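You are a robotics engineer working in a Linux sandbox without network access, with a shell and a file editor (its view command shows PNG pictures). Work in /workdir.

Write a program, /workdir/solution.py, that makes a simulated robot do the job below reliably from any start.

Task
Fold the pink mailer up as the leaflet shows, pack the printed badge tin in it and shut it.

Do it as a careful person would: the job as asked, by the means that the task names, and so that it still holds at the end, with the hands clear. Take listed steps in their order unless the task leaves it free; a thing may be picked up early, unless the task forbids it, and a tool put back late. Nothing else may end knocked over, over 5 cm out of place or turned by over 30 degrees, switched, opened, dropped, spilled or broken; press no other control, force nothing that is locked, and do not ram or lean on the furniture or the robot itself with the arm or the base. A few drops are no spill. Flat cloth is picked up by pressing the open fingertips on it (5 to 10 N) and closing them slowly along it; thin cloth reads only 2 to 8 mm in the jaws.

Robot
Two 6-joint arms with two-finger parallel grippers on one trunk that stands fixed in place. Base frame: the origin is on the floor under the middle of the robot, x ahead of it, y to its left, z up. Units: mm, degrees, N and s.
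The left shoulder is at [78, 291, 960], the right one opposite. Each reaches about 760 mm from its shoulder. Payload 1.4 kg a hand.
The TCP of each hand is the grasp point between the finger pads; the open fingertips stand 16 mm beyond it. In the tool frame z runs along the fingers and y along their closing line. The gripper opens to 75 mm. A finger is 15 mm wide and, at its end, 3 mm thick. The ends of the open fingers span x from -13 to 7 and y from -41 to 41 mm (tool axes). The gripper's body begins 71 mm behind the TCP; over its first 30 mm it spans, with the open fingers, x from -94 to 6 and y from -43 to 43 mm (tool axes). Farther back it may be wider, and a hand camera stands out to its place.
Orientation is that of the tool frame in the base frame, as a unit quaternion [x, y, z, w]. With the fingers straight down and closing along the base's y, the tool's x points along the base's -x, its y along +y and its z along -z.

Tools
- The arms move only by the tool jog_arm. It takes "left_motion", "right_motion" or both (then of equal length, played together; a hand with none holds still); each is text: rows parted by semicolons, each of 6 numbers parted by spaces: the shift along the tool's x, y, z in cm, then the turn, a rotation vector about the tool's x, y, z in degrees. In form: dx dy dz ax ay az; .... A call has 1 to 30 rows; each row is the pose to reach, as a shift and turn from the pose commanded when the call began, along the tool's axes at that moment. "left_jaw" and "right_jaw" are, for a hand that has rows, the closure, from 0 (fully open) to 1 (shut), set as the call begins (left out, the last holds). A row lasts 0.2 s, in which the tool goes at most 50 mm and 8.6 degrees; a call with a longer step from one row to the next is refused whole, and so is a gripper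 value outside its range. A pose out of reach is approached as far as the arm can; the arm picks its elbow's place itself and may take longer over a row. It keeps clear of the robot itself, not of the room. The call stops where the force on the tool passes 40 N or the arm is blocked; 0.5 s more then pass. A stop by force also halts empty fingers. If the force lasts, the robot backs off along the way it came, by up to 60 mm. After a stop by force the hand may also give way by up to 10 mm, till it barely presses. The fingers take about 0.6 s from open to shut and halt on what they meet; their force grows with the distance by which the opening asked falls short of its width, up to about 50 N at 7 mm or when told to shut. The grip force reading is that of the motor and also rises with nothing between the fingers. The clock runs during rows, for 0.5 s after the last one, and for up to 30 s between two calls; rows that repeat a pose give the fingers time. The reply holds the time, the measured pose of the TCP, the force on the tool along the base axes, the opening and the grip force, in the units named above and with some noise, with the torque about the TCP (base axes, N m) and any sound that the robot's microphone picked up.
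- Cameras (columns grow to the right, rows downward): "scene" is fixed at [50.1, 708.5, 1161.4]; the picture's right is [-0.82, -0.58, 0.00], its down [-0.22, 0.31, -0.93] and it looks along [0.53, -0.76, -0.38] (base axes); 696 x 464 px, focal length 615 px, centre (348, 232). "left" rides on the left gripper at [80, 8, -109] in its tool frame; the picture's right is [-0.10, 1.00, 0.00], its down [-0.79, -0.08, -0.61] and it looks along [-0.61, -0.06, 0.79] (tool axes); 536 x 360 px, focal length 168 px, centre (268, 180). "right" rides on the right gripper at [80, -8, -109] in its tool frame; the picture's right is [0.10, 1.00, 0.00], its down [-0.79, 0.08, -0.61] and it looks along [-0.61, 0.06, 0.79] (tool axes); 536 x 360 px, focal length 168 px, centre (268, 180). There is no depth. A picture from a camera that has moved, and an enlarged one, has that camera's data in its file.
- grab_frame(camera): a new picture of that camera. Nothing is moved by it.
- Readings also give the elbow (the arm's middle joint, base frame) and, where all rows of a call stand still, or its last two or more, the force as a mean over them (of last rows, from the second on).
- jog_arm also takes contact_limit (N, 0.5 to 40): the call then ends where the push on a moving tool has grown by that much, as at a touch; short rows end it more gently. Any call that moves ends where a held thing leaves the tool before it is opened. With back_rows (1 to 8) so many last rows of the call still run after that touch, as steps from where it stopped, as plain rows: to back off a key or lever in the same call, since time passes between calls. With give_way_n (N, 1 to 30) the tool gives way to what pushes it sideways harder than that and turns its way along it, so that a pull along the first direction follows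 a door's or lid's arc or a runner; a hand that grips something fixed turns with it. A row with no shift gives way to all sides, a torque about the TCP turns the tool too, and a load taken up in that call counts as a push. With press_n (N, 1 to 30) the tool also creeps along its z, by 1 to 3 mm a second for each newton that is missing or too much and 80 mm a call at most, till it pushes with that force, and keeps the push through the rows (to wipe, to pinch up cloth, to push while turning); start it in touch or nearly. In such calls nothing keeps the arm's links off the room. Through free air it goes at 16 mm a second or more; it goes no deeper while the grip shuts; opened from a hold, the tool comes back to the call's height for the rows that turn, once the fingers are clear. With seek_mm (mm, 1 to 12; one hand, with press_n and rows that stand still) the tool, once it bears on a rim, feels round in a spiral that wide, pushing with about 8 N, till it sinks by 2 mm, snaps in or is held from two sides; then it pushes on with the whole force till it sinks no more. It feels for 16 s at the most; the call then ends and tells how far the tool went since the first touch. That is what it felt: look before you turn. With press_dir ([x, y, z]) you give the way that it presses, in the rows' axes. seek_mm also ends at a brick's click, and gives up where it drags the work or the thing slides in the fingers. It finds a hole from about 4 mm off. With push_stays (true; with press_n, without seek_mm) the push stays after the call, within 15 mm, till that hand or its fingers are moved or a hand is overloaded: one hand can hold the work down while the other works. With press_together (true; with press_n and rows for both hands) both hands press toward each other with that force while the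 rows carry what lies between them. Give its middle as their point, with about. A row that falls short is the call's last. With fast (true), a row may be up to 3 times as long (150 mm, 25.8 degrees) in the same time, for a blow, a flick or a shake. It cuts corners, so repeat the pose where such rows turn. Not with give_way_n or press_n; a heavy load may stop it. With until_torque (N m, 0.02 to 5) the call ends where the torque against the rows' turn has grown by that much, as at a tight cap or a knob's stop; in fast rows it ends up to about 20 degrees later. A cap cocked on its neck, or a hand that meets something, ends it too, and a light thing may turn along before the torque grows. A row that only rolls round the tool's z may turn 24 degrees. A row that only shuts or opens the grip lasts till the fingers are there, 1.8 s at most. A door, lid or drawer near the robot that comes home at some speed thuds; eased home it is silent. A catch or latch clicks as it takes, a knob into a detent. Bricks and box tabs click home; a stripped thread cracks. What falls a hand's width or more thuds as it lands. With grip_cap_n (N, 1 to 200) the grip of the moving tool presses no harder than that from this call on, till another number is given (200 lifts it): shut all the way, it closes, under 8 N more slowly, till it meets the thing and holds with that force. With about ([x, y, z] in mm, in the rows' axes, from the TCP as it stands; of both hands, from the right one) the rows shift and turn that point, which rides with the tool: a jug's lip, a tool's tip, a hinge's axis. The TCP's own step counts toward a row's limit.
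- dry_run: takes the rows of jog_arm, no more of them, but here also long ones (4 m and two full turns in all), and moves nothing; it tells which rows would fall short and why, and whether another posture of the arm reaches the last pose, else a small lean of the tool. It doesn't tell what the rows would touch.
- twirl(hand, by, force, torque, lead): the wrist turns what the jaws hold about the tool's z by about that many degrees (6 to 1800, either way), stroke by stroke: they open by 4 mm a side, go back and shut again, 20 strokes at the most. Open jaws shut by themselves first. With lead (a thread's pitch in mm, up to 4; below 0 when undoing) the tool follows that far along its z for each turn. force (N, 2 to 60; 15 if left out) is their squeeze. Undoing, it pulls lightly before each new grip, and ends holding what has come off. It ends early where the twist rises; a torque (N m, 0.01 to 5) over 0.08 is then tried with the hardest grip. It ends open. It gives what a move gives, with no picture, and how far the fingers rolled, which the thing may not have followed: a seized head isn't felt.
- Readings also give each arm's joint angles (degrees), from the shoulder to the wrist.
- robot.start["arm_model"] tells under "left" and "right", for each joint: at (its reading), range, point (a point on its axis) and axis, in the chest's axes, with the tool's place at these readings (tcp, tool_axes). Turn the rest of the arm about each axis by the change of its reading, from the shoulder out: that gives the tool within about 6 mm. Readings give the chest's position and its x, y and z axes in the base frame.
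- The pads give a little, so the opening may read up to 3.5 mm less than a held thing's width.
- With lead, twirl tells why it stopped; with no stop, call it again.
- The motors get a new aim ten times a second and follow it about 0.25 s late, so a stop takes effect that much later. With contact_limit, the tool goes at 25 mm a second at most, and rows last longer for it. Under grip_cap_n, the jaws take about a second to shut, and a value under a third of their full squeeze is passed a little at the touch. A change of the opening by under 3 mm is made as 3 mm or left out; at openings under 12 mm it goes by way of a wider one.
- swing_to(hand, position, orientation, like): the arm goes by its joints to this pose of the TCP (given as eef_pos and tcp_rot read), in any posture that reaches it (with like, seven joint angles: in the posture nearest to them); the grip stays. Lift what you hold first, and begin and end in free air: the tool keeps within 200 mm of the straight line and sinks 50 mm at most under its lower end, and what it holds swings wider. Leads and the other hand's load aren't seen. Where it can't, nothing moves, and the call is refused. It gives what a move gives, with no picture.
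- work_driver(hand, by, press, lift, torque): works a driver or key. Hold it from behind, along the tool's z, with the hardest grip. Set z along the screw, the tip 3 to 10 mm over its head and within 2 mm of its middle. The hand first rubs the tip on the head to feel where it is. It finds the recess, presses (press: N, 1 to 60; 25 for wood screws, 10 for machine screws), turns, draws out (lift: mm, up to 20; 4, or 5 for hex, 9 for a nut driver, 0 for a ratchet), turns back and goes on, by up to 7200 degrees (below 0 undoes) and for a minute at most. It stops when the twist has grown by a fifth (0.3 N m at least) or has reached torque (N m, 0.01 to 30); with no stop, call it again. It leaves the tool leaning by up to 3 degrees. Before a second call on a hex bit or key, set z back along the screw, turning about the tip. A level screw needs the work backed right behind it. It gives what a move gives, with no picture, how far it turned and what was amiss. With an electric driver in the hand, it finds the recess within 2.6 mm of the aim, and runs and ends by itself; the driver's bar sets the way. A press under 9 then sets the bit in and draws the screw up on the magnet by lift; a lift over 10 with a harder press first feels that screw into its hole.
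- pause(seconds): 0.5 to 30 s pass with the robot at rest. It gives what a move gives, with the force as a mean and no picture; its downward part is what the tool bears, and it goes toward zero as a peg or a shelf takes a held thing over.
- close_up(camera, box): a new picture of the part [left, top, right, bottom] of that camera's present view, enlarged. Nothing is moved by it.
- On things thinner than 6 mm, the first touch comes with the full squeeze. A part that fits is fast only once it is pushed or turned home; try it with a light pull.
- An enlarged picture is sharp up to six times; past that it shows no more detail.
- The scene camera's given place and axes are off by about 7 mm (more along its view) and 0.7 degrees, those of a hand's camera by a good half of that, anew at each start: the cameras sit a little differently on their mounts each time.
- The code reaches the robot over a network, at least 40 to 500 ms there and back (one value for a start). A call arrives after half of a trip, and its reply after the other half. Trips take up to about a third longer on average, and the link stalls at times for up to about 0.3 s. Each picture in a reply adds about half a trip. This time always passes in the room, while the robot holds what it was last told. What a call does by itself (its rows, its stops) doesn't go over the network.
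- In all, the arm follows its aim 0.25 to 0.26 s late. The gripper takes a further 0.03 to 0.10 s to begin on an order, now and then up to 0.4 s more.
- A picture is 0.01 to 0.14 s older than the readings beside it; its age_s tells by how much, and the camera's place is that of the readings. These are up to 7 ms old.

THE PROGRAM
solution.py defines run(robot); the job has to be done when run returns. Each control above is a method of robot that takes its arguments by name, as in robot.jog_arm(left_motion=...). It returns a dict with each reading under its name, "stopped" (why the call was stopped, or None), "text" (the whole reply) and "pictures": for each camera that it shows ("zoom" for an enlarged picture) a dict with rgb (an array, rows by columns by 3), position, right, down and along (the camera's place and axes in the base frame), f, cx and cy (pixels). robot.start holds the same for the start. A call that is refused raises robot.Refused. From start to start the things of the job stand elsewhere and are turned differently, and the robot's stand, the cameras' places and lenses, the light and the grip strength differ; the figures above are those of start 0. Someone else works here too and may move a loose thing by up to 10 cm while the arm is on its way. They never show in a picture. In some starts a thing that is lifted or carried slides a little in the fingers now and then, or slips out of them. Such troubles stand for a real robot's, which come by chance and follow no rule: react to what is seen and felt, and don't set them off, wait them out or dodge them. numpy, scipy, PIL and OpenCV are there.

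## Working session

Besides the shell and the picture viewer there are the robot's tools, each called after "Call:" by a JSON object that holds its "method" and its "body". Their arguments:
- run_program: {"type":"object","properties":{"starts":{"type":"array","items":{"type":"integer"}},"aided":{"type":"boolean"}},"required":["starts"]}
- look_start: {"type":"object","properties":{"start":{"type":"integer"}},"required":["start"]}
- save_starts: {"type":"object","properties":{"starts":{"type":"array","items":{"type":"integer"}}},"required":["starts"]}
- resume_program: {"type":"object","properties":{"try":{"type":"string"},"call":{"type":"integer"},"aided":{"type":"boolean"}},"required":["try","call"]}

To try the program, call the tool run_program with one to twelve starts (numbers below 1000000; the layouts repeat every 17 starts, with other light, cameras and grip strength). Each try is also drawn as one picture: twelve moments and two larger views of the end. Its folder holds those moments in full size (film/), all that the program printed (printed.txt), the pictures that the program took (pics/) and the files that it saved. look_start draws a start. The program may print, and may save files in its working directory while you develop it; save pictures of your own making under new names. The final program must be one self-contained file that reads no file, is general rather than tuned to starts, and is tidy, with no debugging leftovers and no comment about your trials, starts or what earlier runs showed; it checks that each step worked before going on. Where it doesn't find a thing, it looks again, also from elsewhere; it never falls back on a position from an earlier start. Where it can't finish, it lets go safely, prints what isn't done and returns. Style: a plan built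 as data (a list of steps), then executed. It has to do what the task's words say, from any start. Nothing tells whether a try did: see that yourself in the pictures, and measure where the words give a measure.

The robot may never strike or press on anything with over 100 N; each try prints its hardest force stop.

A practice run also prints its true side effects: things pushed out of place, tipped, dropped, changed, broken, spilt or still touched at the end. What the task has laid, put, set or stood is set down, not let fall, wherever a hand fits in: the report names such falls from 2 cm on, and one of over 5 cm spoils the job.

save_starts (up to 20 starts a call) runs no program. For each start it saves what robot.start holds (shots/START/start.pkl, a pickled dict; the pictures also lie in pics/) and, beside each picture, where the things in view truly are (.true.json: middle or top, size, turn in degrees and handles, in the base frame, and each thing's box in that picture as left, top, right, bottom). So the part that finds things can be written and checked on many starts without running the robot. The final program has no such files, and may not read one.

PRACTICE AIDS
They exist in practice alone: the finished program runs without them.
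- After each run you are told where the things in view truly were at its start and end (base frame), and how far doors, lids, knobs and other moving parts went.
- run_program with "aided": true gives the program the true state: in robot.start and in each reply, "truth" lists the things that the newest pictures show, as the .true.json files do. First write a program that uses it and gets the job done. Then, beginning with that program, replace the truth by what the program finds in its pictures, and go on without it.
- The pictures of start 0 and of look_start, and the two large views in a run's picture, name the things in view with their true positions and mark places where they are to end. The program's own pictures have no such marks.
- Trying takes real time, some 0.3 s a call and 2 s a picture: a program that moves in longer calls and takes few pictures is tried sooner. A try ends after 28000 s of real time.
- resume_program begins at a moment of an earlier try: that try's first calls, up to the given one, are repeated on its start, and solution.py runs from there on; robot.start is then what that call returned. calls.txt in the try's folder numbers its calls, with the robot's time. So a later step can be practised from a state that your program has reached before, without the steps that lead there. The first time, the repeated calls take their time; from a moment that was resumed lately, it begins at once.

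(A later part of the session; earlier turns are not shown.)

```bash
cd /workdir && cat fin/k_*.py
```

```text
# ---------------------------------------------------------------- the lid

TUCKED_IN = [(lid, 179 - lid) for lid in range(91, 66, -2)]
NOT_TUCKED_IN = [(lid, tuck) for lid in range(30, 66, 4) for tuck in range(55, 90, 8)]


def bend_wing(job, hand):
    """Pinches a wing of the lid and turns it forward."""
    wing, before = hand + " wing", job.angles
    flat = {**before, wing: 0}
    grip = riding(wing, flat, astride(wing, flat, (OUT[hand] * 111, 183), attitude(hand, 27, 0, 90)))
    job.expect(wing, 0, 65, 85)
    job.expect("tuck", -25, before["tuck"] - 5, 10)
    job.travel(hand, backed(grip(before), 60), 40)
    pinch(job, hand, grip(before))
    job.sweep(hand, lambda a: grip({**before, wing: a}), before[wing], 122, step=6, dwell=2)
    job.sweep(hand, lambda a: grip({**before, wing: a}), 122, 64, step=7)
    job.move(hand, gap=30)
    job.move(hand, backed(job.here(hand), 60), mm=12)
    job.look()


def crease_wing(job, hand):
    """Sweeps a bent wing on to the lid with one finger and squeezes both between the fingers."""
    s, wing, before, rot = OUT[hand], hand + " wing", job.angles, attitude(hand, 55, 0, 90)
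    rest, squeeze = before[wing], 14

    def frame_at(angle):
        return panel_frames({**before, wing: angle})[wing]

    def tool_at(angle):
        return at_tip(rot, apply(frame_at(angle), (s * ramp(angle, (90, 145), (113, 116)), 175, 0)), 50, -Y, -6)

    job.expect(wing, rest - 10, 92, 108)
    job.travel(hand, shifted(tool_at(rest - 10), s * 45, 0, 30), 50)
    job.move(hand, tool_at(rest - 10), mm=12)
    job.sweep(hand, tool_at, rest - 10, 140,
              lambda a: frame_at(a)[:3, 2] * ramp(a, (rest - 5, rest + 5, 120, 150), (0, 1.5, 4.3, 4.8)))
    both = at_tip(rot, apply(panel_frames(before)["lid"], (s * 32, 170, squeeze / 2)))
    job.move(hand, *(shifted(both, s * out, -3, 0) for out in (14, 7, 0)), gap=26, push=-2 * s * X, mm=19)
    job.move(hand, both, both, both, gap=squeeze, push=NO_PUSH, mm=19)
    job.move(hand, shifted(both, s * 10, -12, 0), shifted(both, s * 20, -24, 0), gap=FULL_GAP, mm=19)
    job.move(hand, shifted(job.here(hand), s * 70, 0, 30), mm=12)
    job.look()


def bend_tuck(job, hand):
    """Pinches the tuck flap from above and leans it forward."""
    before = job.angles
    grip = riding("tuck", before, astride("tuck", before, (OUT[hand] * 10, 243), attitude(hand, 35, 0, 90)))

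    def tool_at(angle):
        return grip({**before, "tuck": angle, "lid": before["lid"] - angle / 6})

    job.expect("tuck", -10, 22, 40)
    job.travel(hand, stance(hand, 140, 50, 225, 35, 0, 90), 50)
    job.move(hand, backed(tool_at(0), 50))
    pinch(job, hand, tool_at(0))
    job.sweep(hand, tool_at, 0, 56, lambda a: 2.5 * Y, dwell=3)
    job.sweep(hand, tool_at, 56, 25, step=8)
    job.move(hand, gap=50)
    job.move(hand, backed(job.here(hand), 50), stance(hand, 140, 20, 225, 35, 10, 90), mm=19)
    job.look()


def crease_tuck(job, hand):
    """Curls the leaning tuck flap down, with its edge riding on the fingers' sloping back."""
    s, before = OUT[hand], job.angles
    rest = before["tuck"]

    def edge(angle, y=266.8):
        return apply(panel_frames({**before, "tuck": angle})["tuck"], (s * 25, y, 0))

    def tool_at(angle):
        rot = attitude(hand, ramp(angle, (70, 140), (50, 30)), ramp(angle, (90, 150), (0, 22)))
        return pose(rot, edge(angle) - rot @ (-24, 0, TIP - 20))

    def push_at(angle):
        way = unit((s * 25, 57, 54) - edge(angle))
        lever = abs(np.cross(edge(0, 219.1) - edge(angle), way)[0])
        return way * min(10, 3.1 * min(angle - rest + 20, 25 + 0.42 * angle) / lever)

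    job.expect("tuck", rest - 10, 74, 100)
    job.expect("lid", -16, before["lid"], 24)
    job.travel(hand, shifted(tool_at(rest), s * 120, 0, 35), 0)
    job.move(hand, shifted(tool_at(rest), 0, 0, 35))
    job.move(hand, tool_at(rest), mm=8)
    job.sweep(hand, tool_at, rest, 138, push_at, step=4, dwell=3)
    job.sweep(hand, tool_at, 138, 64, step=8)
    job.move(hand, shifted(job.here(hand), s * 40, 0, 25), shifted(job.here(hand), s * 120, 0, 25), mm=19)
    job.look()


def crease_lid(job, hand):
    """Folds the lid forward by pressing down on its ridge."""
    s, before = OUT[hand], job.angles

    def tool_at(angle):
        ridge = apply(panel_frames({**before, "lid": angle})["lid"], PANELS["tuck"].crease)
        return at_tip(attitude(hand, 35, ramp(angle, (0, 70), (-10, 8))), ridge + (0, -1.5, 3))

    def push_at(angle):
        return -Z * 1.2 / max(sin(angle), 0.24) - Y * ramp(angle, (0, 14), (1, 0))

    first = tool_at(before["lid"])
    job.expect("lid", -10, 38, 56)
    job.travel(hand, shifted(first, s * 130, 0, 25), 0)
    job.move(hand, shifted(first, 0, 0, 22))
    job.move(hand, first, mm=6)
    job.move(hand, push=push_at(before["lid"]))
    job.sweep(hand, tool_at, before["lid"], 72, push_at, step=3, dwell=3)
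    job.sweep(hand, tool_at, 72, 35, step=6)
    job.move(hand, shifted(job.here(hand), 0, 0, 25), shifted(job.here(hand), s * 120, 0, 25), mm=19)
    job.look()


def shut_lid(job, hand):
    """One hand spans lid and tuck flap and steers the flap in behind the front wall; the other presses the lid home."""
    s, other, before = OUT[hand], OTHER[hand], job.angles
    rest = before["lid"]

    def lid(angle):
        return panel_frames({**before, "lid": angle})["lid"]

    def spanning(angle, gap):
        return at_tip(attitude(hand, 33, angle - 51, 90), apply(lid(angle), (s * 32, 165, 0)), gap, Y, 5)

    def push_at(angle):
        return lid(angle)[:3, 2] * (angle - rest + 20) / 28

    job.expect_one_of(("lid", "tuck"), TUCKED_IN + NOT_TUCKED_IN)
    first = spanning(rest, FULL_GAP)
    job.travel(hand, shifted(first, s * 110, 0, 75), FULL_GAP)
    job.move(hand, shifted(first, 0, 0, 75))
    job.move(hand, first, mm=10)
    job.sweep(hand, lambda a: spanning(a, FULL_GAP), rest, 58, push_at, step=3)
    for gap in (66, 57, 48, 40):
        job.move(hand, *[spanning(58, gap)] * 2, gap=gap, mm=19)
    job.sweep(hand, lambda a: spanning(a, 40), 58, 73, push_at, step=3)
    reach_lid(job, other, 78)
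    way_out = ((0, -3, 3), (0, -8, 10), (0, -8, 45), (s * 110, -8, 60))
    job.move(hand, *(shifted(job.here(hand), *by) for by in way_out), gap=70, push=NO_PUSH, mm=12)
    press_lid(job, other, 78)


def on_lid(job, hand, angle):
    lid = panel_frames({**job.angles, "lid": angle})["lid"]
    return at_tip(attitude(hand, 40, 0, 90), apply(lid, (OUT[hand] * 44, 197, 0)), corner=5)


def reach_lid(job, hand, angle):
    tool = on_lid(job, hand, angle)
    job.travel(hand, shifted(tool, OUT[hand] * 110, 0, 57), 0)
    job.move(hand, shifted(tool, 0, 2, 37), mm=19)
    job.move(hand, tool, push=-1.5 * Z, mm=6)


def press_lid(job, hand, start):
    """Presses the lid down, and keeps it there till its crease has taken a set."""
    job.expect_one_of(("lid", "tuck"), TUCKED_IN + NOT_TUCKED_IN)
    job.sweep(hand, lambda a: on_lid(job, hand, a), start, 91, lambda a: -3 * Z, step=3)
    job.move(hand, push=-6 * Z)
    job.robot.pause(seconds=25)
    job.move(hand, push=NO_PUSH)
    job.lift(hand, 130)
    job.look()


def press_lid_home(job, hand):
    reach_lid(job, hand, job.angles["lid"])
    press_lid(job, hand, job.angles["lid"])
```

```bash
cd /workdir && cat fin/z_plan.py fin/g_job.py fin/c_arm.py
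```

```text
# ---------------------------------------------------------------- the plan

# A step's goal is a test, or the ranges in which creases have to rest; a step without one checks itself.
Step = namedtuple("Step", "name hold act arguments goal tries", defaults=((), None, 3))
ON_FLOOR, ON_FLAP = Press("right", 65, -20, 60, 42, 0, 24), Press("right", 170, 0, 72, 35, 0, 28)
BY_BACK_WALL = Press("right", 45, 18, 13, 38, 11, 26)
INSIDE = {hand: Press(hand, 42, -8, 30, 30, 7, 16) for hand in HANDS}
CLAMP = {hand: Clamp(hand, 28, 12) for hand in HANDS}
BACK_WALL_STEPS = [
    Step("lift the back wall", ON_FLOOR, lever_wall, ("left", "back", 64, -14, 48), {"back": (20, 100)}, 5),
    Step("raise the back wall", ON_FLOOR, raise_back_wall, ("left",), {"back": (42, 100)}),
    Step("crease the back wall", ON_FLAP, crease_back_wall, ("left",), {"back": (80, 100)}),
]
PLAN = [
    Step("find the mailer, the tin and the leaflet", None, survey, tries=4),
    Step("set the tin aside", None, park_tin, tries=5),
    Step("lay the blank square before the robot", None, lay_out, (), lies_at("turning_site"), 9),
    Step("give the blank room beside the leaflet", None, slide_past_stand, (), lies_at("flat_site")),
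    Step("sight the blank where it lies now", None, recalibrate),
    *BACK_WALL_STEPS,
    Step("slide the blank forward", None, slide_forward, (), lies_at("box_site")),
    Step("lift the front wall", BY_BACK_WALL, lever_wall, ("left", "front", 44, 12, 57), {"front": (13, 100)}, 5),
    Step("raise the front wall", BY_BACK_WALL, push_front_wall, ("left", 92), {"front": (38, 100)}),
    Step("straighten the left front ear", BY_BACK_WALL._replace(force=14), flatten_ear, ("left",), {"left front ear": (-20, 10)}),
    Step("crease the front wall", BY_BACK_WALL, crease_front_wall, ("left",), {"front": (80, 100)}),
    *(Step(f"fold the {hand} {wall} ear in", INSIDE[OTHER[hand]], fold_ear, (hand, wall), {f"{hand} {wall} ear": (83, 110)})
      for hand in HANDS for wall in ("front", "back")),
    Step("square the walls", INSIDE["left"], square_walls, ("right",), {"front": (81, 95), "back": (81, 95)}),
    *(Step(f"lift the {hand} side flap", None, rock, (hand,), {hand + " outer": (15, 100)}) for hand in HANDS),
    *(Step(f"roll the {hand} side over the ears and lock it", INSIDE[OTHER[hand]], close_side, (hand,), side_locked(hand), 4)
      for hand in ("right", "left")),
    Step("pack the tin", None, pack_tin, tries=4),
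    *(step for hand, site in (("left", (388, 41, -84)), ("right", (380, -40, -96))) for step in (
        Step(f"bring the {hand} wing within reach", CLAMP[OTHER[hand]], carry_box, site),
        Step(f"bend the {hand} wing", CLAMP[OTHER[hand]], bend_wing, (hand,), {hand + " wing": (48, 100)}),
        Step(f"crease the {hand} wing", CLAMP[OTHER[hand]], crease_wing, (hand,), {hand + " wing": (84, 105)}))),
    Step("bend the tuck flap", CLAMP["left"], bend_tuck, ("right",), {"tuck": (14, 100)}),
    Step("crease the tuck flap", CLAMP["left"], crease_tuck, ("right",), {"tuck": (64, 100)}),
    Step("bring the box between the hands", CLAMP["left"], carry_box, (390, 0, -94)),
    Step("crease the lid", None, crease_lid, ("right",), {"lid": (28, 100)}),
    Step("tuck the flap in", None, shut_lid, ("right",), {"lid": (70, 100)}),
    Step("press the lid home", None, press_lid_home, ("left",), {"lid": (88, 100)}, 5),
    Step("take the hands away", None, Job.withdraw, (HANDS, LOOKOUTS[-1])),
]


def reached(job, goal):
    if callable(goal):
        return goal(job)
    return all(low <= job.angles[crease] <= high for crease, (low, high) in goal.items())


def carry_out(job, step):
    """Works at a step until its goal is seen to be reached."""
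    trouble = "it doesn't stay as it should"
    for job.attempt in range(step.tries):
        if step.goal and reached(job, step.goal):
            return
        try:
            keep_hold(job, step.hold)
            step.act(job, *step.arguments)
            if not step.goal or reached(job, step.goal):
                return
        except (Setback, job.robot.Refused) as setback:
            trouble = setback
            job.let_go()
            if job.front_edge is not None:
                job.look()
    raise Setback(trouble)


def run(robot):
    job = Job(robot)
    for number, step in enumerate(PLAN):
        try:
            carry_out(job, step)
        except (Setback, robot.Refused) as setback:
            job.let_go()
            print(f"Stopped: {setback}. Not done: " + "; ".join(left.name for left in PLAN[number:]) + ".")
            return
    print("The mailer is folded, packed and shut.")
# ---------------------------------------------------------------- the robot at work

NO_PUSH = np.zeros(3)
EARLY, LATE = (0, 0.375), (0.625, 1)
# Stances from which a hand's camera sees the mailer: out to its side, y, z, tilt, lean, spin.
LOOKOUTS = [(200, -25, 140, 10, 30, 20), (205, 0, 150, 16, 5, 85), (180, 20, 110, 25, 12, 45),
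            (220, -10, 190, 0, 22, 55)]
LEVEL_WITH_LID = (160, 10, 70, 52, 0, 90)


class Job(Rig):
    """The robot with what it knows of the table, the tin and the mailer; it moves in the mailer's frame."""

    def __init__(self, robot):
        super().__init__(robot)
        self.place, self.angles, self.unsure, self.locked = None, dict.fromkeys(CREASES, 0.0), {}, {}
        self.tin = self.stand = self.front_edge = self.right_edge = None
        self.turning_site = self.flat_site = self.box_site = None
        self.rounds, self.round_places, self.holds, self.attempt = [], [], {}, 0

    @property
    def frame(self):
        return on_table(self.place)

    @property
    def bench(self):
        """A frame at the mailer that is square to the robot and within reach of both hands."""
        return on_table((np.clip(self.place[0], 350, 430), np.clip(self.place[1], -280, 280), -90))

    def here(self, hand):
        return inv(self.frame) @ self.arms[hand].aim

    def move(self, hand, *path, gap=None, push=None, mm=20, **options):
        push = None if push is None else np.asarray(push) @ self.frame[:3, :3].T
        self.play({hand: Move([self.frame @ tool for tool in path] or None, gap, push)}, mm, **options)

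    def route(self, hand, goal, turning=(0, 1)):
        """A straight way for the fingertips to a pose in the base frame; the hand turns over the given part of it."""
        arm, shares = self.arms[hand], np.arange(1, 8) / 8
        first, last = arm.solve(arm.aim)[0], arm.solve(goal)[0]
        return [at_tip(arm_points(hand, first + (last - first) * ramp(share, turning, (0, 1)))[-1][:3, :3],
                       tip_of(arm.aim) * (1 - share) + tip_of(goal) * share) for share in shares] + [goal, goal]

    def travel(self, hand, tool, gap):
        self.play({hand: Move(self.route(hand, self.frame @ tool, EARLY), gap)}, 40)

    def ease(self, hand, tool):
        """How far a pose in the base frame is from the joints' limits, the robot's trunk and the stand."""
        hub, camera, heel, tip = points = apply(tool, [WRIST_IN_TOOL, (88, 0, -120), (-85, 0, -80), (0, 0, TIP)])
        trunk = min(hub[0] - ramp(abs(hub[1]), (120, 200), (245, 195)), camera[0] - 180, tip[0] - 190)
        return min(self.arms[hand].solve(tool)[1], trunk / 2, self.stand.clearance(points).min() / 2 - 20)

    def withdraw(self, hands, lookout):
        goals = {hand: self.bench @ stance(hand, *lookout) for hand in hands}
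        self.play({hand: Move(self.route(hand, goal, LATE), 0) for hand, goal in goals.items()}, 40)

    def views(self, hands, lookout):
        self.withdraw(hands, lookout)
        return [self.view(self.shoot(hand)) for hand in hands]

    def expect(self, crease, low, likely, high):
        """Notes where a crease may be at the next look."""
        self.expect_one_of((crease,), [likely, *steps(low, high, 2 if crease in ("back", "lid") else 4)])

    def expect_one_of(self, creases, options):
        """Notes the angles that some creases may have together at the next look, the likeliest first."""
        self.unsure[creases] = [dict(zip(creases, np.atleast_1d(option))) for option in options]

    def likely_angles(self):
        return {**self.angles, **{crease: a for options in self.unsure.values() for crease, a in options[0].items()}}

    def look(self):
        """Finds the mailer's place and creases anew with the free hands; where it isn't seen, from elsewhere too."""
        self.angles, hands = self.likely_angles(), [hand for hand in HANDS if hand not in self.holds]
        lookouts = [LEVEL_WITH_LID] * int(self.angles["lid"] > 65) + LOOKOUTS[1:]
        views, unsure = self.views(hands, LOOKOUTS[0]), []
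        for number, (span, enough) in enumerate(((24, 0.8), (48, 0.76), (120, 0.7))):
            views += self.views(hands, lookouts[number])
            if self.angles["back"] < 10:
                self.place, span = find_blank(views) if number else self.place, 32
            elif number:
                unsure = [[{crease: a + off} for off in range(-28, 21, 4)]
                          for crease, a in self.angles.items() if crease not in self.locked]
            place, angles, share = fit_mailer(views, self.place, self.angles, [*self.unsure.values(), *unsure], span)
            if share > enough:
                self.place, self.angles, self.unsure = place, {**angles, **self.locked}, {}
                return
        raise Setback("the mailer is not to be seen as expected")

    def sweep(self, hand, tool_at, start, end, push_at=lambda angle: NO_PUSH, step=5, dwell=0):
        """Follows tool poses and pushes that are given for each angle, and stays so many rows at the end."""
        angles = [*steps(start, end, step)] + [end] * dwell
        self.move(hand, *map(tool_at, angles), push=[*map(push_at, angles)], mm=1.6 * step)

    def lift(self, hand, height, gap=None):
        aim = self.arms[hand].aim
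        self.play({hand: Move([aim, shifted(aim, 0, 0, max(0, TABLE + height - tip_of(aim)[2]))], gap, NO_PUSH)}, 12)

    def let_go(self):
        """Frees both hands from whatever they touch."""
        gaps, self.holds = {hand: hold.gap for hand, hold in self.holds.items()}, {}
        for hand, arm in self.arms.items():
            for act in (lambda: self.play({hand: Move(push=NO_PUSH)}),
                        lambda: self.play({hand: Move(gap=gaps.get(hand, FULL_GAP))}, grip_cap_n=200),
                        lambda: self.play({hand: Move([backed(arm.aim, 40 * (tip_of(arm.aim)[2] < TABLE + 135))])}, 12),
                        lambda: self.lift(hand, 80)):
                with contextlib.suppress(Setback, self.robot.Refused):
                    act()


# ---------------------------------------------------------------- moving the arms

STIFFNESS = np.array([80, 80, 80, 10, 10, 10.0])
PLAY, DROP = np.array([0.17, 0, 0, 0, 0.05, 0.04]), np.array([0, 0, 0, 0.11, 0.07, 0])
# An arm's errors: its joints' offsets, their sag under the hand's weight, the shoulder's shift, the camera's mount.
OFFSET, SAG, SHIFT, MOUNT = slice(0, 6), slice(6, 12), slice(12, 15), slice(15, 21)
ERRORS = np.r_[np.zeros(7), 0.11, 0.1, 0.33, 0.29, np.zeros(10)]
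ERRORS_SPREAD = np.array([0.5, 0.7, 0.7, 2, 2, 2, 0.01, 0.05, 0.05, 0.15, 0.15, 0.01, 7, 5, 1.5, 3, 3, 6, 0.4, 0.4, 0.4])
Move = namedtuple("Move", "path gap push", defaults=(None, None, None))
Shot = namedtuple("Shot", "hand q way mount picture")


class Setback(Exception):
    """A step did not go as it should."""


def weight_levers(hand, q):
    return jacobian(hand, q, (-40, 0, -115)) @ -Z / 100


def bend(hand, q, way, errors):
    """By how much the joints truly differ from their readings, having last turned the given ways."""
    levers = weight_levers(hand, q)
    return errors[OFFSET] + errors[SAG] * levers + DROP * np.tanh(30 * levers) - PLAY * way


def true_tool(hand, q, way, errors):
    return shifted(arm_points(hand, q + bend(hand, q, way, errors))[-1], *errors[SHIFT])


def true_camera(shot, errors):
    return true_tool(shot.hand, shot.q, shot.way, errors) @ shot.mount @ from_six(errors[MOUNT])


class Arm:
    """One arm: where it is truly meant to be and how it pushes, and the orders that bring that about."""

    def __init__(self, hand, reply):
        self.hand, self.errors, self.way, self.push = hand, ERRORS, np.zeros(6), np.zeros(3)
        self.take(reply)
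        self.settle()

    def take(self, reply):
        rot = Rotation.from_quat(reply[self.hand + "_tcp_rot"]).as_matrix()
        self.reading = pose(rot, reply[self.hand + "_eef_pos"])
        self.q = joints(self.hand, self.reading)[0]
        self.gap, self.angles = reply[self.hand + "_finger_gap"], list(reply[self.hand + "_joint angles"])

    def settle(self):
        self.ordered, self.aim, self.push = self.reading, self.tool, np.zeros(3)

    @property
    def tool(self):
        return true_tool(self.hand, self.q, self.way, self.errors)

    def solve(self, tool):
        return joints(self.hand, shifted(tool, *-self.errors[SHIFT]))

    def order(self, tool, push):
        """The pose to ask for so that the soft, rubbing joints bring the tool here and push so hard."""
        q = self.solve(tool)[0]
        self.way = np.clip(self.way + (q - self.solve(self.aim)[0]) / 0.08, -1, 1)
        friction = np.r_[0.26, 0.22 * abs(weight_levers(self.hand, q)[1:3]), 0.45, 0.45, 0.42]
        load = np.degrees(jacobian(self.hand, q) @ push / 1000 / STIFFNESS)
        asked = q - bend(self.hand, q, self.way, self.errors) + friction * self.way + load
        self.ordered = arm_points(self.hand, np.clip(asked, *(JOINT_RANGE + (1, -1)).T))[-1]
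        self.aim, self.push = tool, push
        return self.ordered


def camera_of(picture):
    axes = Rotation.from_matrix(np.column_stack([picture[key] for key in ("right", "down", "along")]))
    return pose(axes.as_matrix(), picture["position"])


def padded(items, count):
    return list(items) + [items[-1]] * (count - len(items))


class Rig:
    """The robot, moved by true poses in the base frame."""

    def __init__(self, robot):
        self.robot, self.clicks = robot, 0
        self.arms = {hand: Arm(hand, robot.start) for hand in HANDS}

    def take(self, reply):
        """Notes a reply's readings and sounds; gives why the call was cut short, if it was."""
        lines = reply["text"].splitlines()
        self.clicks += sum(line.count("click") for line in lines if line.startswith("heard"))
        for arm in self.arms.values():
            arm.take(reply)
        return reply["stopped"] or "".join(line for line in lines if "out of reach" in line)

    def play(self, moves, mm=20, **options):
        """Takes one hand or both along paths, by at most so many millimetres a row, with a push for each pose."""
        count = max(3 if move.path is None else len(move.path) for move in moves.values())
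        courses = {}
        for hand, (path, _, push) in moves.items():
            arm = self.arms[hand]
            pushes = np.reshape(arm.push if push is None else push, (-1, 3))
            courses[hand] = ([arm.aim] + padded(path or [arm.aim], count), [arm.push] + padded(pushes, count))
        rows = []
        for i in range(count):
            parts = int(max(max(*apart(*path[i:i + 2]) / (mm, 6.5), norm(push[i + 1] - push[i]) / 2.5)
                            for path, push in courses.values())) + 1
            rows += [{hand: (between(*path[i:i + 2], t), push[i] + (push[i + 1] - push[i]) * t)
                      for hand, (path, push) in courses.items()} for t in np.arange(1, parts + 1) / parts]
        orders = [{hand: self.arms[hand].ordered for hand in moves}]
        orders += [{hand: self.arms[hand].order(*row[hand]) for hand in moves} for row in rows]
        jaws = {hand + "_jaw": float(1 - move.gap / FULL_GAP) for hand, move in moves.items() if move.gap is not None}
        ends = {hand: Move([arm.aim] * 3, push=arm.push) for hand, arm in self.arms.items()}
        try:
            self.send(orders, **options, **jaws)
        except Setback as setback:
            # The robot takes card that gives way between the closing fingers for a thing that has left them.
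            if not (jaws and "left the tool" in str(setback)):
                raise
            self.play(ends, mm, **options, **jaws)

    def send(self, orders, **options):
        """Asks for poses one after the other, from the first, which is the one last asked for."""
        rows = orders[:1]
        for last, order in zip(orders, orders[1:]):
            parts = int(max(max(apart(last[hand], order[hand]) / (48, 8.4)) for hand in order)) + 1
            rows += [{hand: between(last[hand], order[hand], (k + 1) / parts) for hand in order} for k in range(parts)]
        for first in range(0, len(rows) - 1, 30):
            for hand, start in rows[first].items():
                sixes = [to_six(inv(start) @ row[hand]) for row in rows[first + 1:first + 31]]
                options[hand + "_motion"] = ";".join(
                    " ".join(f"{v:.4f}" for v in (*six[:3] / 10, *six[3:])) for six in sixes)
            trouble = self.take(self.robot.jog_arm(**options))
            if trouble:
                self.anchor()
                raise Setback(trouble)

    def anchor(self):
        """Orders both hands to where they are, so that they stop pushing and later rows count from a known pose."""
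        for hand, arm in self.arms.items():
            arm.settle()
            with contextlib.suppress(self.robot.Refused):
                self.take(self.robot.swing_to(hand=hand, position=arm.ordered[:3, 3].tolist(), like=arm.angles,
                                              orientation=Rotation.from_matrix(arm.ordered[:3, :3]).as_quat().tolist()))

    def shoot(self, hand):
        arm, picture = self.arms[hand], self.robot.grab_frame(camera=hand)["pictures"][hand]
        return Shot(hand, arm.q, arm.way, inv(arm.reading) @ camera_of(picture), picture)

    def balls(self):
        return np.vstack([arm_balls(hand, arm.tool, arm.gap) for hand, arm in self.arms.items()])

    def view(self, shot):
        return View(shot.picture, true_camera(shot, self.arms[shot.hand].errors), self.balls())

    def scene_view(self):
        picture = self.robot.grab_frame(camera="scene")["pictures"]["scene"]
        return View(picture, camera_of(picture), self.balls())
```

```bash
cd /workdir && ls runs | tail -12 && cat dev/ang.sh dev/st.sh && dev/ang.sh 062 29 35
```

```text
059_start5
059_start7
060_start1
061_start14
062_start0
062_start10
062_start12
062_start13
062_start16
062_start4
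062_start5
062_start7
#!/bin/bash
# ang.sh RUN first last [grep] : compact look lines between steps
for R in $(ls -dv /workdir/runs/$1_*); do echo -n "${R##*start}: "; sed -n "/STEP $2 /,/STEP $(($3+1)) /p" $R/log.txt | grep -E "${4:-look|STEP}" | sed -E 's/\. / /g; s/\.\]/]/g; s/ +/ /g; s/\[ /[/g; s/^\[[0-9]+\] //; s/STEP ([0-9]+) .*/S\1/; s/look\[[^]]*\] \[[^]]*\] (err \[[^]]*\])?/|/; s/ (lfe|rfe|lbe|rbe)=[-0-9]+(\([-0-9]+\))?//g' | cut -c1-110 | tr '\n' ' ' | sed -E 's/ +/ /g'; echo; done
#!/bin/bash
# st.sh run_start step nlines
echo "== $1"; sed -n "/STEP $2 /,\$p" /workdir/runs/$1/log.txt | grep -v "let_go+\|withdraw+2 [lr]" | head -${3:-10} | sed -E 's/\. / /g; s/\.\]/]/g; s/ +/ /g; s/\[ /[/g' | cut -c1-${W:-170}
0: S29 | tuck=16 lw=96(90) rw=86(92) S30 | tuck=84 lw=95(90) rw=86(92) S31 | lw=95(90) rw=87(92) S32 | tuck=84(78) lw=92 | lid=37 tuck=78 lw=88 S33 | lid=90 tuck=88 S34 S35 
4: S29 | tuck=28 lw=94(90) S30 | tuck=77 lw=94(90) rw=87(92) S31 | lw=94(90) rw=87(92) S32 | lw=89 | lid=37 S33 | lid=91 tuck=88 S34 S35 
5: S29 | tuck=22 lw=96(89) rw=86(92) S30 | tuck=77 lw=97(89) rw=85(92) S31 | lw=97(89) rw=85(92) S32 | lw=93(89) rw=88(92) | lid=36 lw=90 S33 | lid=91 tuck=88 S34 S35 
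7: S29 | tuck=27 S30 | tuck=80 S31 | S32 | tuck=80(75) lw=88 | lid=36 tuck=74 S33 | lid=91 tuck=88 S34 S35 
10: S29 | tuck=22 rw=85(90) S30 | tuck=80 lw=94(89) rw=85(90) S31 | lw=94(89) rw=85(90) S32 | lw=89 | lid=36 tuck=77 S33 | lid=90 tuck=88 S34 S35 
12: S29 | tuck=26 lw=93(88) S30 | tuck=77 lw=93(88) S31 | lw=93(88) S32 | lw=90 | lid=37 S33 | lid=90 tuck=88 S34 S35 
13: S29 | tuck=28 lw=98(90) rw=85(92) S30 | tuck=77 lw=99(90) rw=84(92) S31 | lw=99(90) rw=84(92) S32 | lw=96(90) rw=86(92) | lid=37 lw=95(90) rw=88(92) S33 | lid=90 tuck=88 lw=95(90) rw=88(92) S34 S35 
16: S29 | tuck=27 lw=94(88) rw=88(93) S30 | tuck=76 lw=94(88) rw=88(93) S31 | lw=95(88) rw=87(93) S32 | lw=87 rw=90(93) | lid=37 tuck=74 S33 | lid=54 tuck=62 | | 
```

```bash
cd /workdir && W=200 dev/st.sh 062_start16 33 40; W=200 dev/st.sh 062_start12 33 24
```

```text
== 062_start16
[646] STEP 33 tuck the flap in t=1364
[647] shut_lid+16 r aim [138 -13 186] err [1 0 -2] push [0 0 0] gap 75.0
[648] shut_lid+17 r aim [28 -13 186] err [-0 -1 -2] push [0 0 0] gap 75.0
[649] shut_lid+18 r aim [28 -13 111] err [-0 -3 -0] push [0 0 0] gap 75.0
[650] shut_lid+19 r aim [28 -29 82] err [1 -3 -1] push [0 -1 -1] gap 75.0
[651] shut_lid+21 r aim [28 -24 83] err [1 -6 -2] push [0 -1 -1] gap 66.0
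[652] shut_lid+21 r aim [28 -20 83] err [0 -8 -2] push [0 -1 -1] gap 57.0
[653] shut_lid+21 r aim [28 -15 84] err [-2 -9 -2] push [0 -1 -1] gap 48.2
[654] shut_lid+21 r aim [28 -11 84] err [-3 -10 -1] push [0 -1 -1] gap 40.5
[655] shut_lid+22 r aim [28 -17 66] err [-2 -8 -3] push [-0 -1 -2] gap 40.5
[656] reach_lid+2 l aim [-150 -30 133] err [0 -1 -0] push [0 0 0] gap 0.0
[657] reach_lid+3 l aim [-40 -28 113] err [-0 1 -1] push [0 0 0] gap 0.0
[658] reach_lid+4 l aim [-40 -30 76] err [-3 -5 -3] push [0 0 -2] gap 0.0
[659] shut_lid+25 r aim [138 -25 126] err [-1 -1 -1] push [0 0 0] gap 70.2
[660] press_lid+3 l aim [-40 -32 56] err [-3 -4 9] push [0 0 -3] gap 0.0
[661] press_lid+4 l aim [-40 -32 56] err [-3 -4 7] push [0 0 -6] gap 0.0
[663] press_lid+6 l aim [-40 -32 56] err [1 -0 8] push [0 0 0] gap 0.0
[664] press_lid+7 l aim [-40 -32 130] err [0 -1 1] push [0 0 0] gap 0.0
[670] look[(0.98)] [409 -4 -94] err [7 -1 -0] lid=54 tuck=62
[671] shut_lid+16 r aim [138 -26 163] err [-1 -0 -1] push [0 0 0] gap 75.0
[672] shut_lid+17 r aim [28 -26 163] err [1 -0 -2] push [0 0 0] gap 75.0
[673] shut_lid+18 r aim [28 -26 88] err [2 -2 -2] push [0 0 0] gap 75.0
[674] shut_lid+19 r aim [28 -28 83] err [2 -4 -3] push [-0 -0 -1] gap 75.0
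[675] shut_lid+21 r aim [28 -23 83] err [1 -7 -4] push [-0 -0 -1] gap 66.0
[676] shut_lid+21 r aim [28 -19 84] err [0 -7 -3] push [-0 -0 -1] gap 57.0
[677] shut_lid+21 r aim [28 -15 84] err [-1 -7 -3] push [-0 -0 -1] gap 48.2
[678] shut_lid+21 r aim [28 -11 85] err [-1 -8 -3] push [-0 -0 -1] gap 40.2
[679] shut_lid+22 r aim [28 -16 67] err [1 -6 -2] push [0 -0 -1] gap 40.2
[680] reach_lid+2 l aim [-150 -29 134] err [-0 0 -0] push [0 0 0] gap 0.0
[681] reach_lid+3 l aim [-40 -27 114] err [-2 -1 -2] push [0 0 0] gap 0.0
[682] reach_lid+4 l aim [-40 -29 77] err [-4 -5 -4] push [0 0 -2] gap 0.0
[683] shut_lid+25 r aim [138 -24 127] err [0 -1 -1] push [0 0 0] gap 70.0
[684] press_lid+3 l aim [-40 -31 57] err [-2 -2 8] push [0 0 -3] gap 0.0
[685] press_lid+4 l aim [-40 -31 57] err [-3 -2 7] push [0 0 -6] gap 0.0
[687] press_lid+6 l aim [-40 -31 57] err [-1 -1 7] push [0 0 0] gap 0.0
[688] press_lid+7 l aim [-40 -31 130] err [-1 -0 -1] push [0 0 0] gap 0.0
[694] look[(0.98)] [432 -7 -91] err [8 -1 -0] 
[695] shut_lid+16 r aim [138 -26 163] err [0 0 -1] push [0 0 0] gap 74.2
[696] shut_lid+17 r aim [28 -26 163] err [1 1 -2] push [0 0 0] gap 74.2
[697] shut_lid+18 r aim [28 -26 88] err [1 -3 -3] push [0 0 0] gap 74.2
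== 062_start12
[623] STEP 33 tuck the flap in t=1274
[624] shut_lid+16 r aim [138 -13 186] err [0 2 -0] push [0 0 0] gap 75.0
[625] shut_lid+17 r aim [28 -13 186] err [0 -1 0] push [0 0 0] gap 75.0
[626] shut_lid+18 r aim [28 -13 111] err [0 -3 1] push [0 0 0] gap 75.0
[627] shut_lid+19 r aim [28 -29 82] err [1 -3 -0] push [-0 -1 -1] gap 75.0
[628] shut_lid+21 r aim [28 -24 83] err [1 -7 -1] push [-0 -1 -1] gap 66.1
[629] shut_lid+21 r aim [28 -20 83] err [-0 -8 -1] push [-0 -1 -1] gap 57.1
[630] shut_lid+21 r aim [28 -15 84] err [-2 -9 0] push [-0 -1 -1] gap 48.4
[631] shut_lid+21 r aim [28 -11 84] err [-3 -10 1] push [-0 -1 -1] gap 40.9
[632] shut_lid+22 r aim [28 -17 66] err [-2 -7 -2] push [-0 -1 -2] gap 40.9
[633] reach_lid+2 l aim [-150 -30 133] err [1 -2 -1] push [0 0 0] gap 0.0
[634] reach_lid+3 l aim [-40 -28 113] err [2 -2 -1] push [0 0 0] gap 0.0
[635] reach_lid+4 l aim [-40 -30 76] err [-2 -5 -1] push [0 0 -2] gap 0.0
[636] shut_lid+25 r aim [138 -25 126] err [-1 -1 -2] push [0 0 0] gap 70.3
[637] press_lid+3 l aim [-40 -32 56] err [-3 -3 -1] push [0 0 -3] gap 0.0
[638] press_lid+4 l aim [-40 -32 56] err [-2 -4 -2] push [0 0 -6] gap 0.0
[640] press_lid+6 l aim [-40 -32 56] err [-1 -3 -0] push [0 0 0] gap 0.0
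[641] press_lid+7 l aim [-40 -32 130] err [-1 -1 -1] push [0 0 0] gap 0.0
[647] look[(0.98)] [392 -1 -96] err [-3 0 0] lid=90 tuck=88
[648] STEP 34 press the lid home t=1343
[649] STEP 35 take the hands away t=1344
[651] END t=1350
```

```bash
cd /workdir && cat fin/b_box.py dev/wrap.py; ls runs/062_start16 runs/062_start16/film
```

```text
# ---------------------------------------------------------------- the mailer's geometry
# Its frame: origin on the table under the middle of its floor, x to its right, y toward the lid.
# A crease's angle is 0 in the flat blank and 90 in the shut box.

BOARD = 2.8
OUT = {"left": -1.0, "right": 1.0}
Panel = namedtuple("Panel", "parent crease axis outline")


def both_halves(half):
    return half + [(-x, y) for x, y in reversed(half) if x]


def die_cut():
    """The panels of the flat blank, each after the one that it hangs on."""
    ear = [(91, 60.1), (139.2, 60.3), (143, 64.2), (143, 91.5), (117.4, 105.8), (91, 107.3)]
    wing = [(82.9, 112.6), (89.8, 114.2), (96.3, 117.5), (105.7, 125.7), (112.1, 133.6), (123.4, 152.5),
            (126.7, 160), (126.7, 197.9), (82.9, 213.4)]
    inner = [(153.3, 53.6), (204.8, 50.6), (204.8, 41.2), (207.8, 38.7), (207.8, 20.9), (204.8, 18.5)]
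    outer = [(93.2, 56.5), (99.4, 58), (147.1, 58)]
    cut = {
        "floor": (None, (0, 0), (0, 0), both_halves([(93.2, -56.5), (93.2, 56.5)])),
        "front": ("floor", (0, -56.5), (0, -1), both_halves(
            [(0, -98.3), (4.7, -99.3), (9.6, -104), (10.9, -109.3), (91, -109.3), (91, -56.5)])),
        "back": ("floor", (0, 56.5), (0, 1), both_halves([(91, 56.5), (91, 109.4)])),
        "lid": ("back", (0, 109.4), (0, 1), both_halves([(82.9, 109.4), (82.9, 219.9)])),
        "tuck": ("lid", (0, 219.1), (0, 1), both_halves(
            [(77.8, 219.9), (77.8, 246.4), (76.5, 253), (71.9, 260.1), (64.7, 265), (57.1, 266.8)])),
    }
    for side, s in OUT.items():
        for name, parent, crease, outline in (
                ("front ear", "front", 90.0, [(x, -y) for x, y in ear]),
                ("back ear", "back", 90.0, ear),
                ("wing", "lid", 81.9, wing),
                ("outer", "floor", 93.2, outer + [(x, -y) for x, y in reversed(outer)]),
                ("top", side + " outer", 146.3, [(147.1, 53.6), (153.3, 53.6), (153.3, -53.6), (147.1, -53.6)]),
                ("inner", side + " top", 153.3, inner + [(x, -y) for x, y in reversed(inner)])):
            cut[f"{side} {name}"] = (parent, (s * crease, 0), (s, 0), [(s * x, y) for x, y in outline])
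    panels = {}
    for name, (parent, crease, way, outline) in cut.items():
        outline = np.array(outline, float)
        outline = outline[::int(np.sign(cv2.contourArea(outline.astype(np.float32), True)))]
        panels[name] = Panel(parent, np.array([*crease, BOARD / 2]), np.array([way[1], -way[0], 0.0]), outline)
    return panels


PANELS = die_cut()
CREASES = list(PANELS)[1:]
SLOTS = [np.array([(-2.5, -11.8), (-2.5, 11.8), (2.5, 11.8), (2.5, -11.8)]) + (x, y)
         for x in (-87.2, 87.2) for y in (-29.8, 29.8)]


def panel_frames(angles):
    """For each panel, the move that takes it from the flat blank to its place at these crease angles."""
    frames = {"floor": np.eye(4)}
    for name in CREASES:
        parent, crease, axis, _ = PANELS[name]
        rot = turn(axis, angles.get(name, 0.0))
        frames[name] = frames[parent] @ pose(rot, crease - rot @ crease)
    return frames


def inside(outline, points):
    a, b = outline[:, None], np.roll(outline, -1, 0)[:, None]
    x, y = points[:, 0], points[:, 1]
    crossing = (a[..., 1] > y) != (b[..., 1] > y)
    left = ((b - a)[..., 0] * (y - a[..., 1]) - (b - a)[..., 1] * (x - a[..., 0])) * np.sign((b - a)[..., 1]) > 0
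    return (crossing & left).sum(0) % 2 == 1


def panel_chart():
    """The number of the panel at each half millimetre of the flat blank, or -1."""
    chart = np.full((1100, 1100), -1, np.int8)
    shapes = [(k, panel.outline) for k, panel in enumerate(PANELS.values())] + [(-1, slot) for slot in SLOTS]
    for k, outline in shapes:
        cv2.fillPoly(chart, [np.round((outline + 275) * 32).astype(np.int32)], k, shift=4)
    return chart


CHART = panel_chart()


def panel_at(points):
    cell = np.clip(points[..., :2] * 2 + 550.5, 0, 1099).astype(int)
    return CHART[cell[..., 1], cell[..., 0]]


def along_outline(outline, step):
    """Evenly spread points of an outline, each with the way that the outline runs there."""
    for a, b in zip(outline, np.roll(outline, -1, 0)):
        count = round(norm(b - a) / step)
        for k in range(count):
            yield (*(a + (b - a) * (k + 0.5) / count), 0, *unit(b - a), 0)


def panel_rims(step=6.0):
    """Points round all panels: their panel, place, direction, and whether the card is cut there or creased."""
    outlines = [(k, panel.outline) for k, panel in enumerate(PANELS.values())] + [(0, slot) for slot in SLOTS]
    rows = np.array([(k, *point) for k, outline in outlines for point in along_outline(outline, step)])
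    owner, point, way = rows[:, 0].astype(int), rows[:, 1:4], rows[:, 4:]
    return owner, point, way, panel_at(point + np.cross(way, Z)) < 0


RIM_PANEL, RIM, RIM_WAY, RIM_CUT = panel_rims()
RIM_OUTERMOST = RIM_CUT & (panel_at(RIM + 9 * np.cross(RIM_WAY, Z)) < 0) & (RIM_PANEL > 0)
OUTLINES = [np.insert(panel.outline, 2, BOARD / 2, axis=1) for panel in PANELS.values()]


def carried(frames, owners, points):
    """Where points of the flat blank are when their panels stand at these frames."""
    return np.einsum("nij,nj->ni", frames[owners, :3, :3], points) + frames[owners, :3, 3]


def standing(place, angles):
    return on_table(place) @ np.array(list(panel_frames(angles).values()))



# ===== dev wrapper
import pickle,sys,time,traceback
from PIL import Image
np.set_printoptions(precision=0,suppress=True,linewidth=200)
class Proxy:
    def __init__(s,r):
        s.r=r; s.start=r.start; s.Refused=r.Refused; s.n=0; s.T={}; s.f=open('log.txt','w'); s.t=0; s.scene=r.start.get('pictures',{}).get('scene'); s.note(r.start); s.step=-1; s.old={}; s.olds={}; s.where=""
    def log(s,*a): print(f'[{s.n}]',*a,file=s.f,flush=True)
    def note(s,r):
        for t in (r.get('truth') or []): s.T[t['name'].replace('pink mailer ','').replace(' wall top',' top').replace(' wall','').replace('lid wing','wing').replace(' flap','')]=dict(t,n=s.n)
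        s.t=r.get('t',s.t)
        if 'left_eef_pos' in r: s.last=r
        for l in r['text'].split('\n'):
            if l.startswith('heard'): s.log(l)
    def __getattr__(s,k):
        def f(**a):
            try: r=getattr(s.r,k)(**a)
            except s.Refused as e: s.n+=1; s.log('REFUSED',k,e); raise
            s.n+=1; s.note(r); return r
        return f
def short(k): return ''.join(w[0] for w in k.split()) if ' ' in k else k
def truth_of(P,since):
    ang={k:v['now'] for k,v in P.T.items() if 'now' in v and v['n']>since and k in PANELS}; m=P.T.get('pink mailer')
    if not m or m['n']<=since: return None,ang
    fr=panel_frames(ang); A=[(0,0,0)];Q=[m['centre']]
    for k in ang:
        if PANELS[k].parent=='floor': A.append(PANELS[k].crease);Q.append(P.T[k]['pivot'])
    return least_squares(lambda x:np.r_[(apply(on_table(x),A)-Q)[:,:2].ravel(),x[2]-m['yaw']],[*m['centre'][:2],m['yaw']]).x,ang
def state(job,since,tag):
    P=job.robot; pl,ang=truth_of(P,since); m=P.T.get('pink mailer',{}); old=getattr(P,'old',{}); P.old=dict(job.angles)
    P.log(tag,job.place,'' if pl is None else 'err %s'%(job.place-pl),f"TILT {m['tilt']}" if m.get('tilt') else '',' '.join(f"{short(k)}={v:.0f}"+(f"({ang[k]:.0f})" if k in ang and abs(ang[k]-v)>2.5 else '') for k,v in job.angles.items() if abs(v-old.get(k,0))>2.5 or abs(ang.get(k,v)-v)>4))
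def snap(job,name):
    P=job.robot; p=P.scene; d=np.r_[job.place[:2],790]-p['position']; z=d@p['along']; w=min(210*p['f']/z,347)
    u=np.clip(p['cx']+p['f']*(d@p['right'])/z,w,696-w); v=np.clip(p['cy']+p['f']*(d@p['down'])/z,w*2/3,464-w*2/3); n=P.n
    ims=[cv2.resize(P.close_up(camera='scene',box=[int(x) for x in (u-w,v-w*2/3,u+w,v+w*2/3)])['pictures']['zoom']['rgb'],(536,360))]+[P.grab_frame(camera=h)['pictures'][h]['rgb'] for h in name[1:]]
    Image.fromarray(np.hstack(ims)).save(f's{n:03d}_{name[0]}.png'); pl,ang=truth_of(P,n); old=getattr(P,'olds',{}); P.olds={**old,**ang}
    P.log('   snap',pl,P.T.get('pink mailer',{}).get('tilt') or '',' '.join(f'{short(k)}={v:.0f}' for k,v in ang.items() if abs(v-old.get(k,0))>1.5))
_fit,_look,_play,_init,_fe,_ft=fit_mailer,Job.look,Rig.play,Setback.__init__,fit_errors,find_tin
_vi=View.__init__
def vi(s,p,c,b): _vi(s,p,c,b); s.raw=({k:p[k] for k in ('rgb','f','cx','cy')},b)
View.__init__=vi
def fit_mailer(views,place,angles,unsure,*a,**k):
    r=_fit(views,place,angles,unsure,*a,**k); PX.shares.append(round(r[2],2))
    pickle.dump(([(v.raw[0],v.camera,v.raw[1]) for v in views],place,angles,unsure,a,truth_of(PX,PX.n-len(views)-2)),open(f'look{PX.n:03d}.pkl','wb')); return r
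def fit_errors(*a):
    r=_fe(*a); PX.log('calib',[len(x) for x in a[0]],'misfit %.2f'%r[2]); return r
def find_tin(views,*a,**k):
    r=_ft(views,*a,**k); t=PX.T.get('printed badge tin'); PX.log('tin',r,t and (t['centre'],t['yaw']))
    if len(views)<5: pickle.dump(([(v.raw[0],v.camera,v.raw[1]) for v in views],a,k,t),open(f'tin{PX.n:03d}.pkl','wb'))
    return r
def look(job,*a,**k):
    n=PX.n; PX.shares=[]
    try: _look(job,*a,**k)
    finally: state(job,n,f'  look{PX.shares}'.replace('np.float64',''))
def play(job,moves,*a,**k):
    fr=sys._getframe(1)
    while fr.f_code.co_name in ('move','travel','lift','sweep','<lambda>'): fr=fr.f_back
    PX.where=f'{fr.f_code.co_name}+{fr.f_lineno-fr.f_code.co_firstlineno}'
    try: _play(job,moves,*a,**k)
    finally:
        if job.place is not None:
            for h in moves:
                arm=job.arms[h]; B=inv(job.frame); c=tip_of(B@arm.aim); e=tip_of(B@arm.tool)-c
                if PX.step in TRACE or norm(e)>11: PX.log('   ',PX.where,h[0],'aim',c,'err',e,'push',B[:3,:3]@arm.push,'gap',arm.gap)
    if PX.step in SNAP and fr.f_code.co_name not in ('withdraw','calibrate','take','leave','let_go'): snap(job,(PX.where,list(moves)[0]))
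def init(s,*a): _init(s,*a); PX.log('SETBACK',getattr(PX,'where',''),str(a[0])[:230])
Job.look,Rig.play,Setback.__init__=look,play,init
def run(robot):
    global PX
    PX=Proxy(robot); PX.shares=[]; job=Job(PX); first=0; states={}
    if RESUME:
        d,first,PX.n,PX.scene,PX.T=pickle.loads(RESUME)
        for h in HANDS: job.arms[h].__dict__.update(d['arms'][h])
        d.pop('arms'); d['holds']={h:(Press if len(v)>4 else Clamp)(*v) for h,v in d['holds'].items()}; d['stand']=Stand(*d['stand']); d['rounds']=[[Sighting(Shot(*s),c,w) for s,c,w in r] for r in d['rounds']]; job.__dict__.update(d)
    try:
        for i,step in list(enumerate(PLAN))[first:LAST+1]:
            PX.step=i; PX.log(f'STEP {i} {step.name} t={PX.t:.0f}')
            try: carry_out(job,step)
            except (Setback,robot.Refused) as e: PX.log('GAVE UP',e); print('GAVE UP',i,step.name,e); job.let_go(); return
            if i==0: PX.log('edges',np.r_[job.front_edge,job.right_edge,job.stand.frame[0,3]],'site',job.flat_site)
            if step.act in (survey,recalibrate): state(job,PX.n-8,'  at')
            PX.pause(seconds=.5); d={k:v for k,v in job.__dict__.items() if k!='robot'}; d['arms']={h:a.__dict__ for h,a in job.arms.items()}; d['stand']=tuple(job.stand); d['holds']={h:tuple(v) for h,v in job.holds.items()}; d['rounds']=[[(tuple(s._replace(picture=None)),c,w) for s,c,w in r] for r in job.rounds]
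            states[PX.n]=pickle.dumps((d,i+1,PX.n,{k:v for k,v in PX.scene.items() if k!='rgb'},PX.T)); pickle.dump(states,open('states.pkl','wb'))
        PX.log(f'END t={PX.t:.0f}')
    except Exception: PX.log("CRASH",[l[:110] for l in traceback.format_exc().splitlines() if "^^" not in l][-5:]); print('CRASH')
runs/062_start16:
calls.txt
film
film.png
log.txt
look045.pkl
look055.pkl
look065.pkl
look102.pkl
look112.pkl
look124.pkl
look136.pkl
look155.pkl
look169.pkl
look177.pkl
look187.pkl
look201.pkl
look213.pkl
look229.pkl
look243.pkl
look267.pkl
look282.pkl
look292.pkl
look300.pkl
look313.pkl
look324.pkl
look337.pkl
look345.pkl
look359.pkl
look374.pkl
look400.pkl
look410.pkl
look436.pkl
look446.pkl
look491.pkl
look504.pkl
look517.pkl
look529.pkl
look539.pkl
look551.pkl
look564.pkl
look576.pkl
look587.pkl
look601.pkl
look613.pkl
look621.pkl
look631.pkl
look645.pkl
look670.pkl
look694.pkl
look718.pkl
pics
printed.txt
s448_take_tin+9.png
s452_take_tin+16.png
s455_take_tin+17.png
s458_carry_tin+6.png
s461_carry_tin+6.png
s464_carry_tin+6.png
s467_carry_tin+6.png
s470_carry_tin+6.png
s473_carry_tin+11.png
s476_carry_tin+12.png
s479_carry_tin+13.png
s482_tin_in_box+2.png
solution.py
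states.pkl
tin024.pkl
tin034.pkl
tin451.pkl
tin485.pkl

runs/062_start16/film:
00_0s.png
01_54s.png
02_99s.png
03_153s.png
04_254s.png
05_363s.png
06_562s.png
07_740s.png
08_918s.png
09_1132s.png
10_1330s.png
11_1576s.png
```

```bash
cd /workdir && for R in runs/062_*; do echo "== $R"; sed -n "/STEP 31 /,\$p" $R/log.txt | grep -E "look" | cut -c1-150; done
```

```text
== runs/062_start0
[595]   look[(0.99)] [388.  -1. -95.] err [ 5. -1. -0.]  lw=95(90) rw=87(92)
[605]   look[(0.93)] [388.  -1. -95.] err [ 5. -1.  0.]  tuck=84(78) lw=92
[619]   look[(0.95)] [388.  -2. -95.] err [ 5. -2.  0.]  lid=37 tuck=78 lw=88
[644]   look[(0.98)] [397.   3. -95.] err [ 5. -1. -0.]  lid=90 tuck=88
== runs/062_start10
[567]   look[(0.96)] [389.  -1. -95.] err [-5. -2. -0.]  lw=94(89) rw=85(90)
[577]   look[(0.96)] [389.   0. -95.] err [-4. -1. -0.]  lw=89
[591]   look[(0.96)] [391.   2. -94.] err [-4. -1. -0.]  lid=36 tuck=77
[616]   look[(0.98)] [395.   1. -96.] err [-4. -1. -0.]  lid=90 tuck=88
== runs/062_start12
[598]   look[(0.94)] [387.  -2. -95.] err [-3. -1.  0.]  lw=93(88)
[608]   look[(0.93)] [387.  -0. -95.] err [-2.  1.  0.]  lw=90
[622]   look[(0.94)] [387.  -0. -95.] err [-3.  1.  0.]  lid=37
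[647]   look[(0.98)] [392.  -1. -96.] err [-3.  0.  0.]  lid=90 tuck=88
== runs/062_start13
[589]   look[(0.96)] [387.  -0. -95.] err [ 8.  2. -0.]  lw=99(90) rw=84(92)
[599]   look[(0.93)] [387.   0. -95.] err [ 8.  2. -0.]  lw=96(90) rw=86(92)
[613]   look[(0.95)] [387.   0. -95.] err [ 7.  2. -0.]  lid=37 lw=95(90) rw=88(92)
[638]   look[(0.98)] [389.   6. -93.] err [ 7.  3. -0.]  lid=90 tuck=88 lw=95(90) rw=88(92)
== runs/062_start16
[621]   look[(0.95)] [386.  -1. -95.] err [ 8. -1. -1.]  lw=95(88) rw=87(93)
[631]   look[(0.96)] [386.  -1. -95.] err [ 8. -1. -0.]  lw=87 rw=90(93)
[645]   look[(0.98)] [387.  -1. -95.] err [ 7. -1. -0.]  lid=37 tuck=74
[670]   look[(0.98)] [409.  -4. -94.] err [ 7. -1. -0.]  lid=54 tuck=62
[694]   look[(0.98)] [432.  -7. -91.] err [ 8. -1. -0.]  
[718]   look[(0.97)] [455.  -8. -89.] err [ 7. -1. -0.]  
== runs/062_start4
[699]   look[(0.97)] [388.   0. -95.] err [-2. -3. -1.]  lw=94(90) rw=87(92)
[709]   look[(0.96)] [388.   1. -95.] err [-3. -2. -0.]  lw=89
[723]   look[(0.93)] [389.   1. -95.] err [-3. -2. -0.]  lid=37
[748]   look[(0.98)] [396.   4. -96.] err [-3. -2. -1.]  lid=91 tuck=88
== runs/062_start5
[588]   look[(0.97)] [388.  -2. -95.] err [ 1. -1. -0.]  lw=97(89) rw=85(92)
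[598]   look[(0.95)] [388.  -2. -94.] err [ 1. -1. -0.]  lw=93(89) rw=88(92)
[612]   look[(0.97)] [387.  -3. -95.] err [-0. -2. -0.]  lid=36 lw=90
[637]   look[(0.97)] [401.  -1. -94.] err [ 0. -1. -0.]  lid=91 tuck=88
== runs/062_start7
[577]   look[(0.93)] [389.  -1. -95.] err [-14.   4.   0.]  
[587]   look[(0.94)] [389.   0. -95.] err [-14.   5.   0.]  tuck=80(75) lw=88
[601]   look[(0.95)] [390.  -0. -95.] err [-14.   5.   1.]  lid=36 tuck=74
[626]   look[(0.96)] [396.   0. -96.] err [-14.   4.   1.]  lid=91 tuck=88
```

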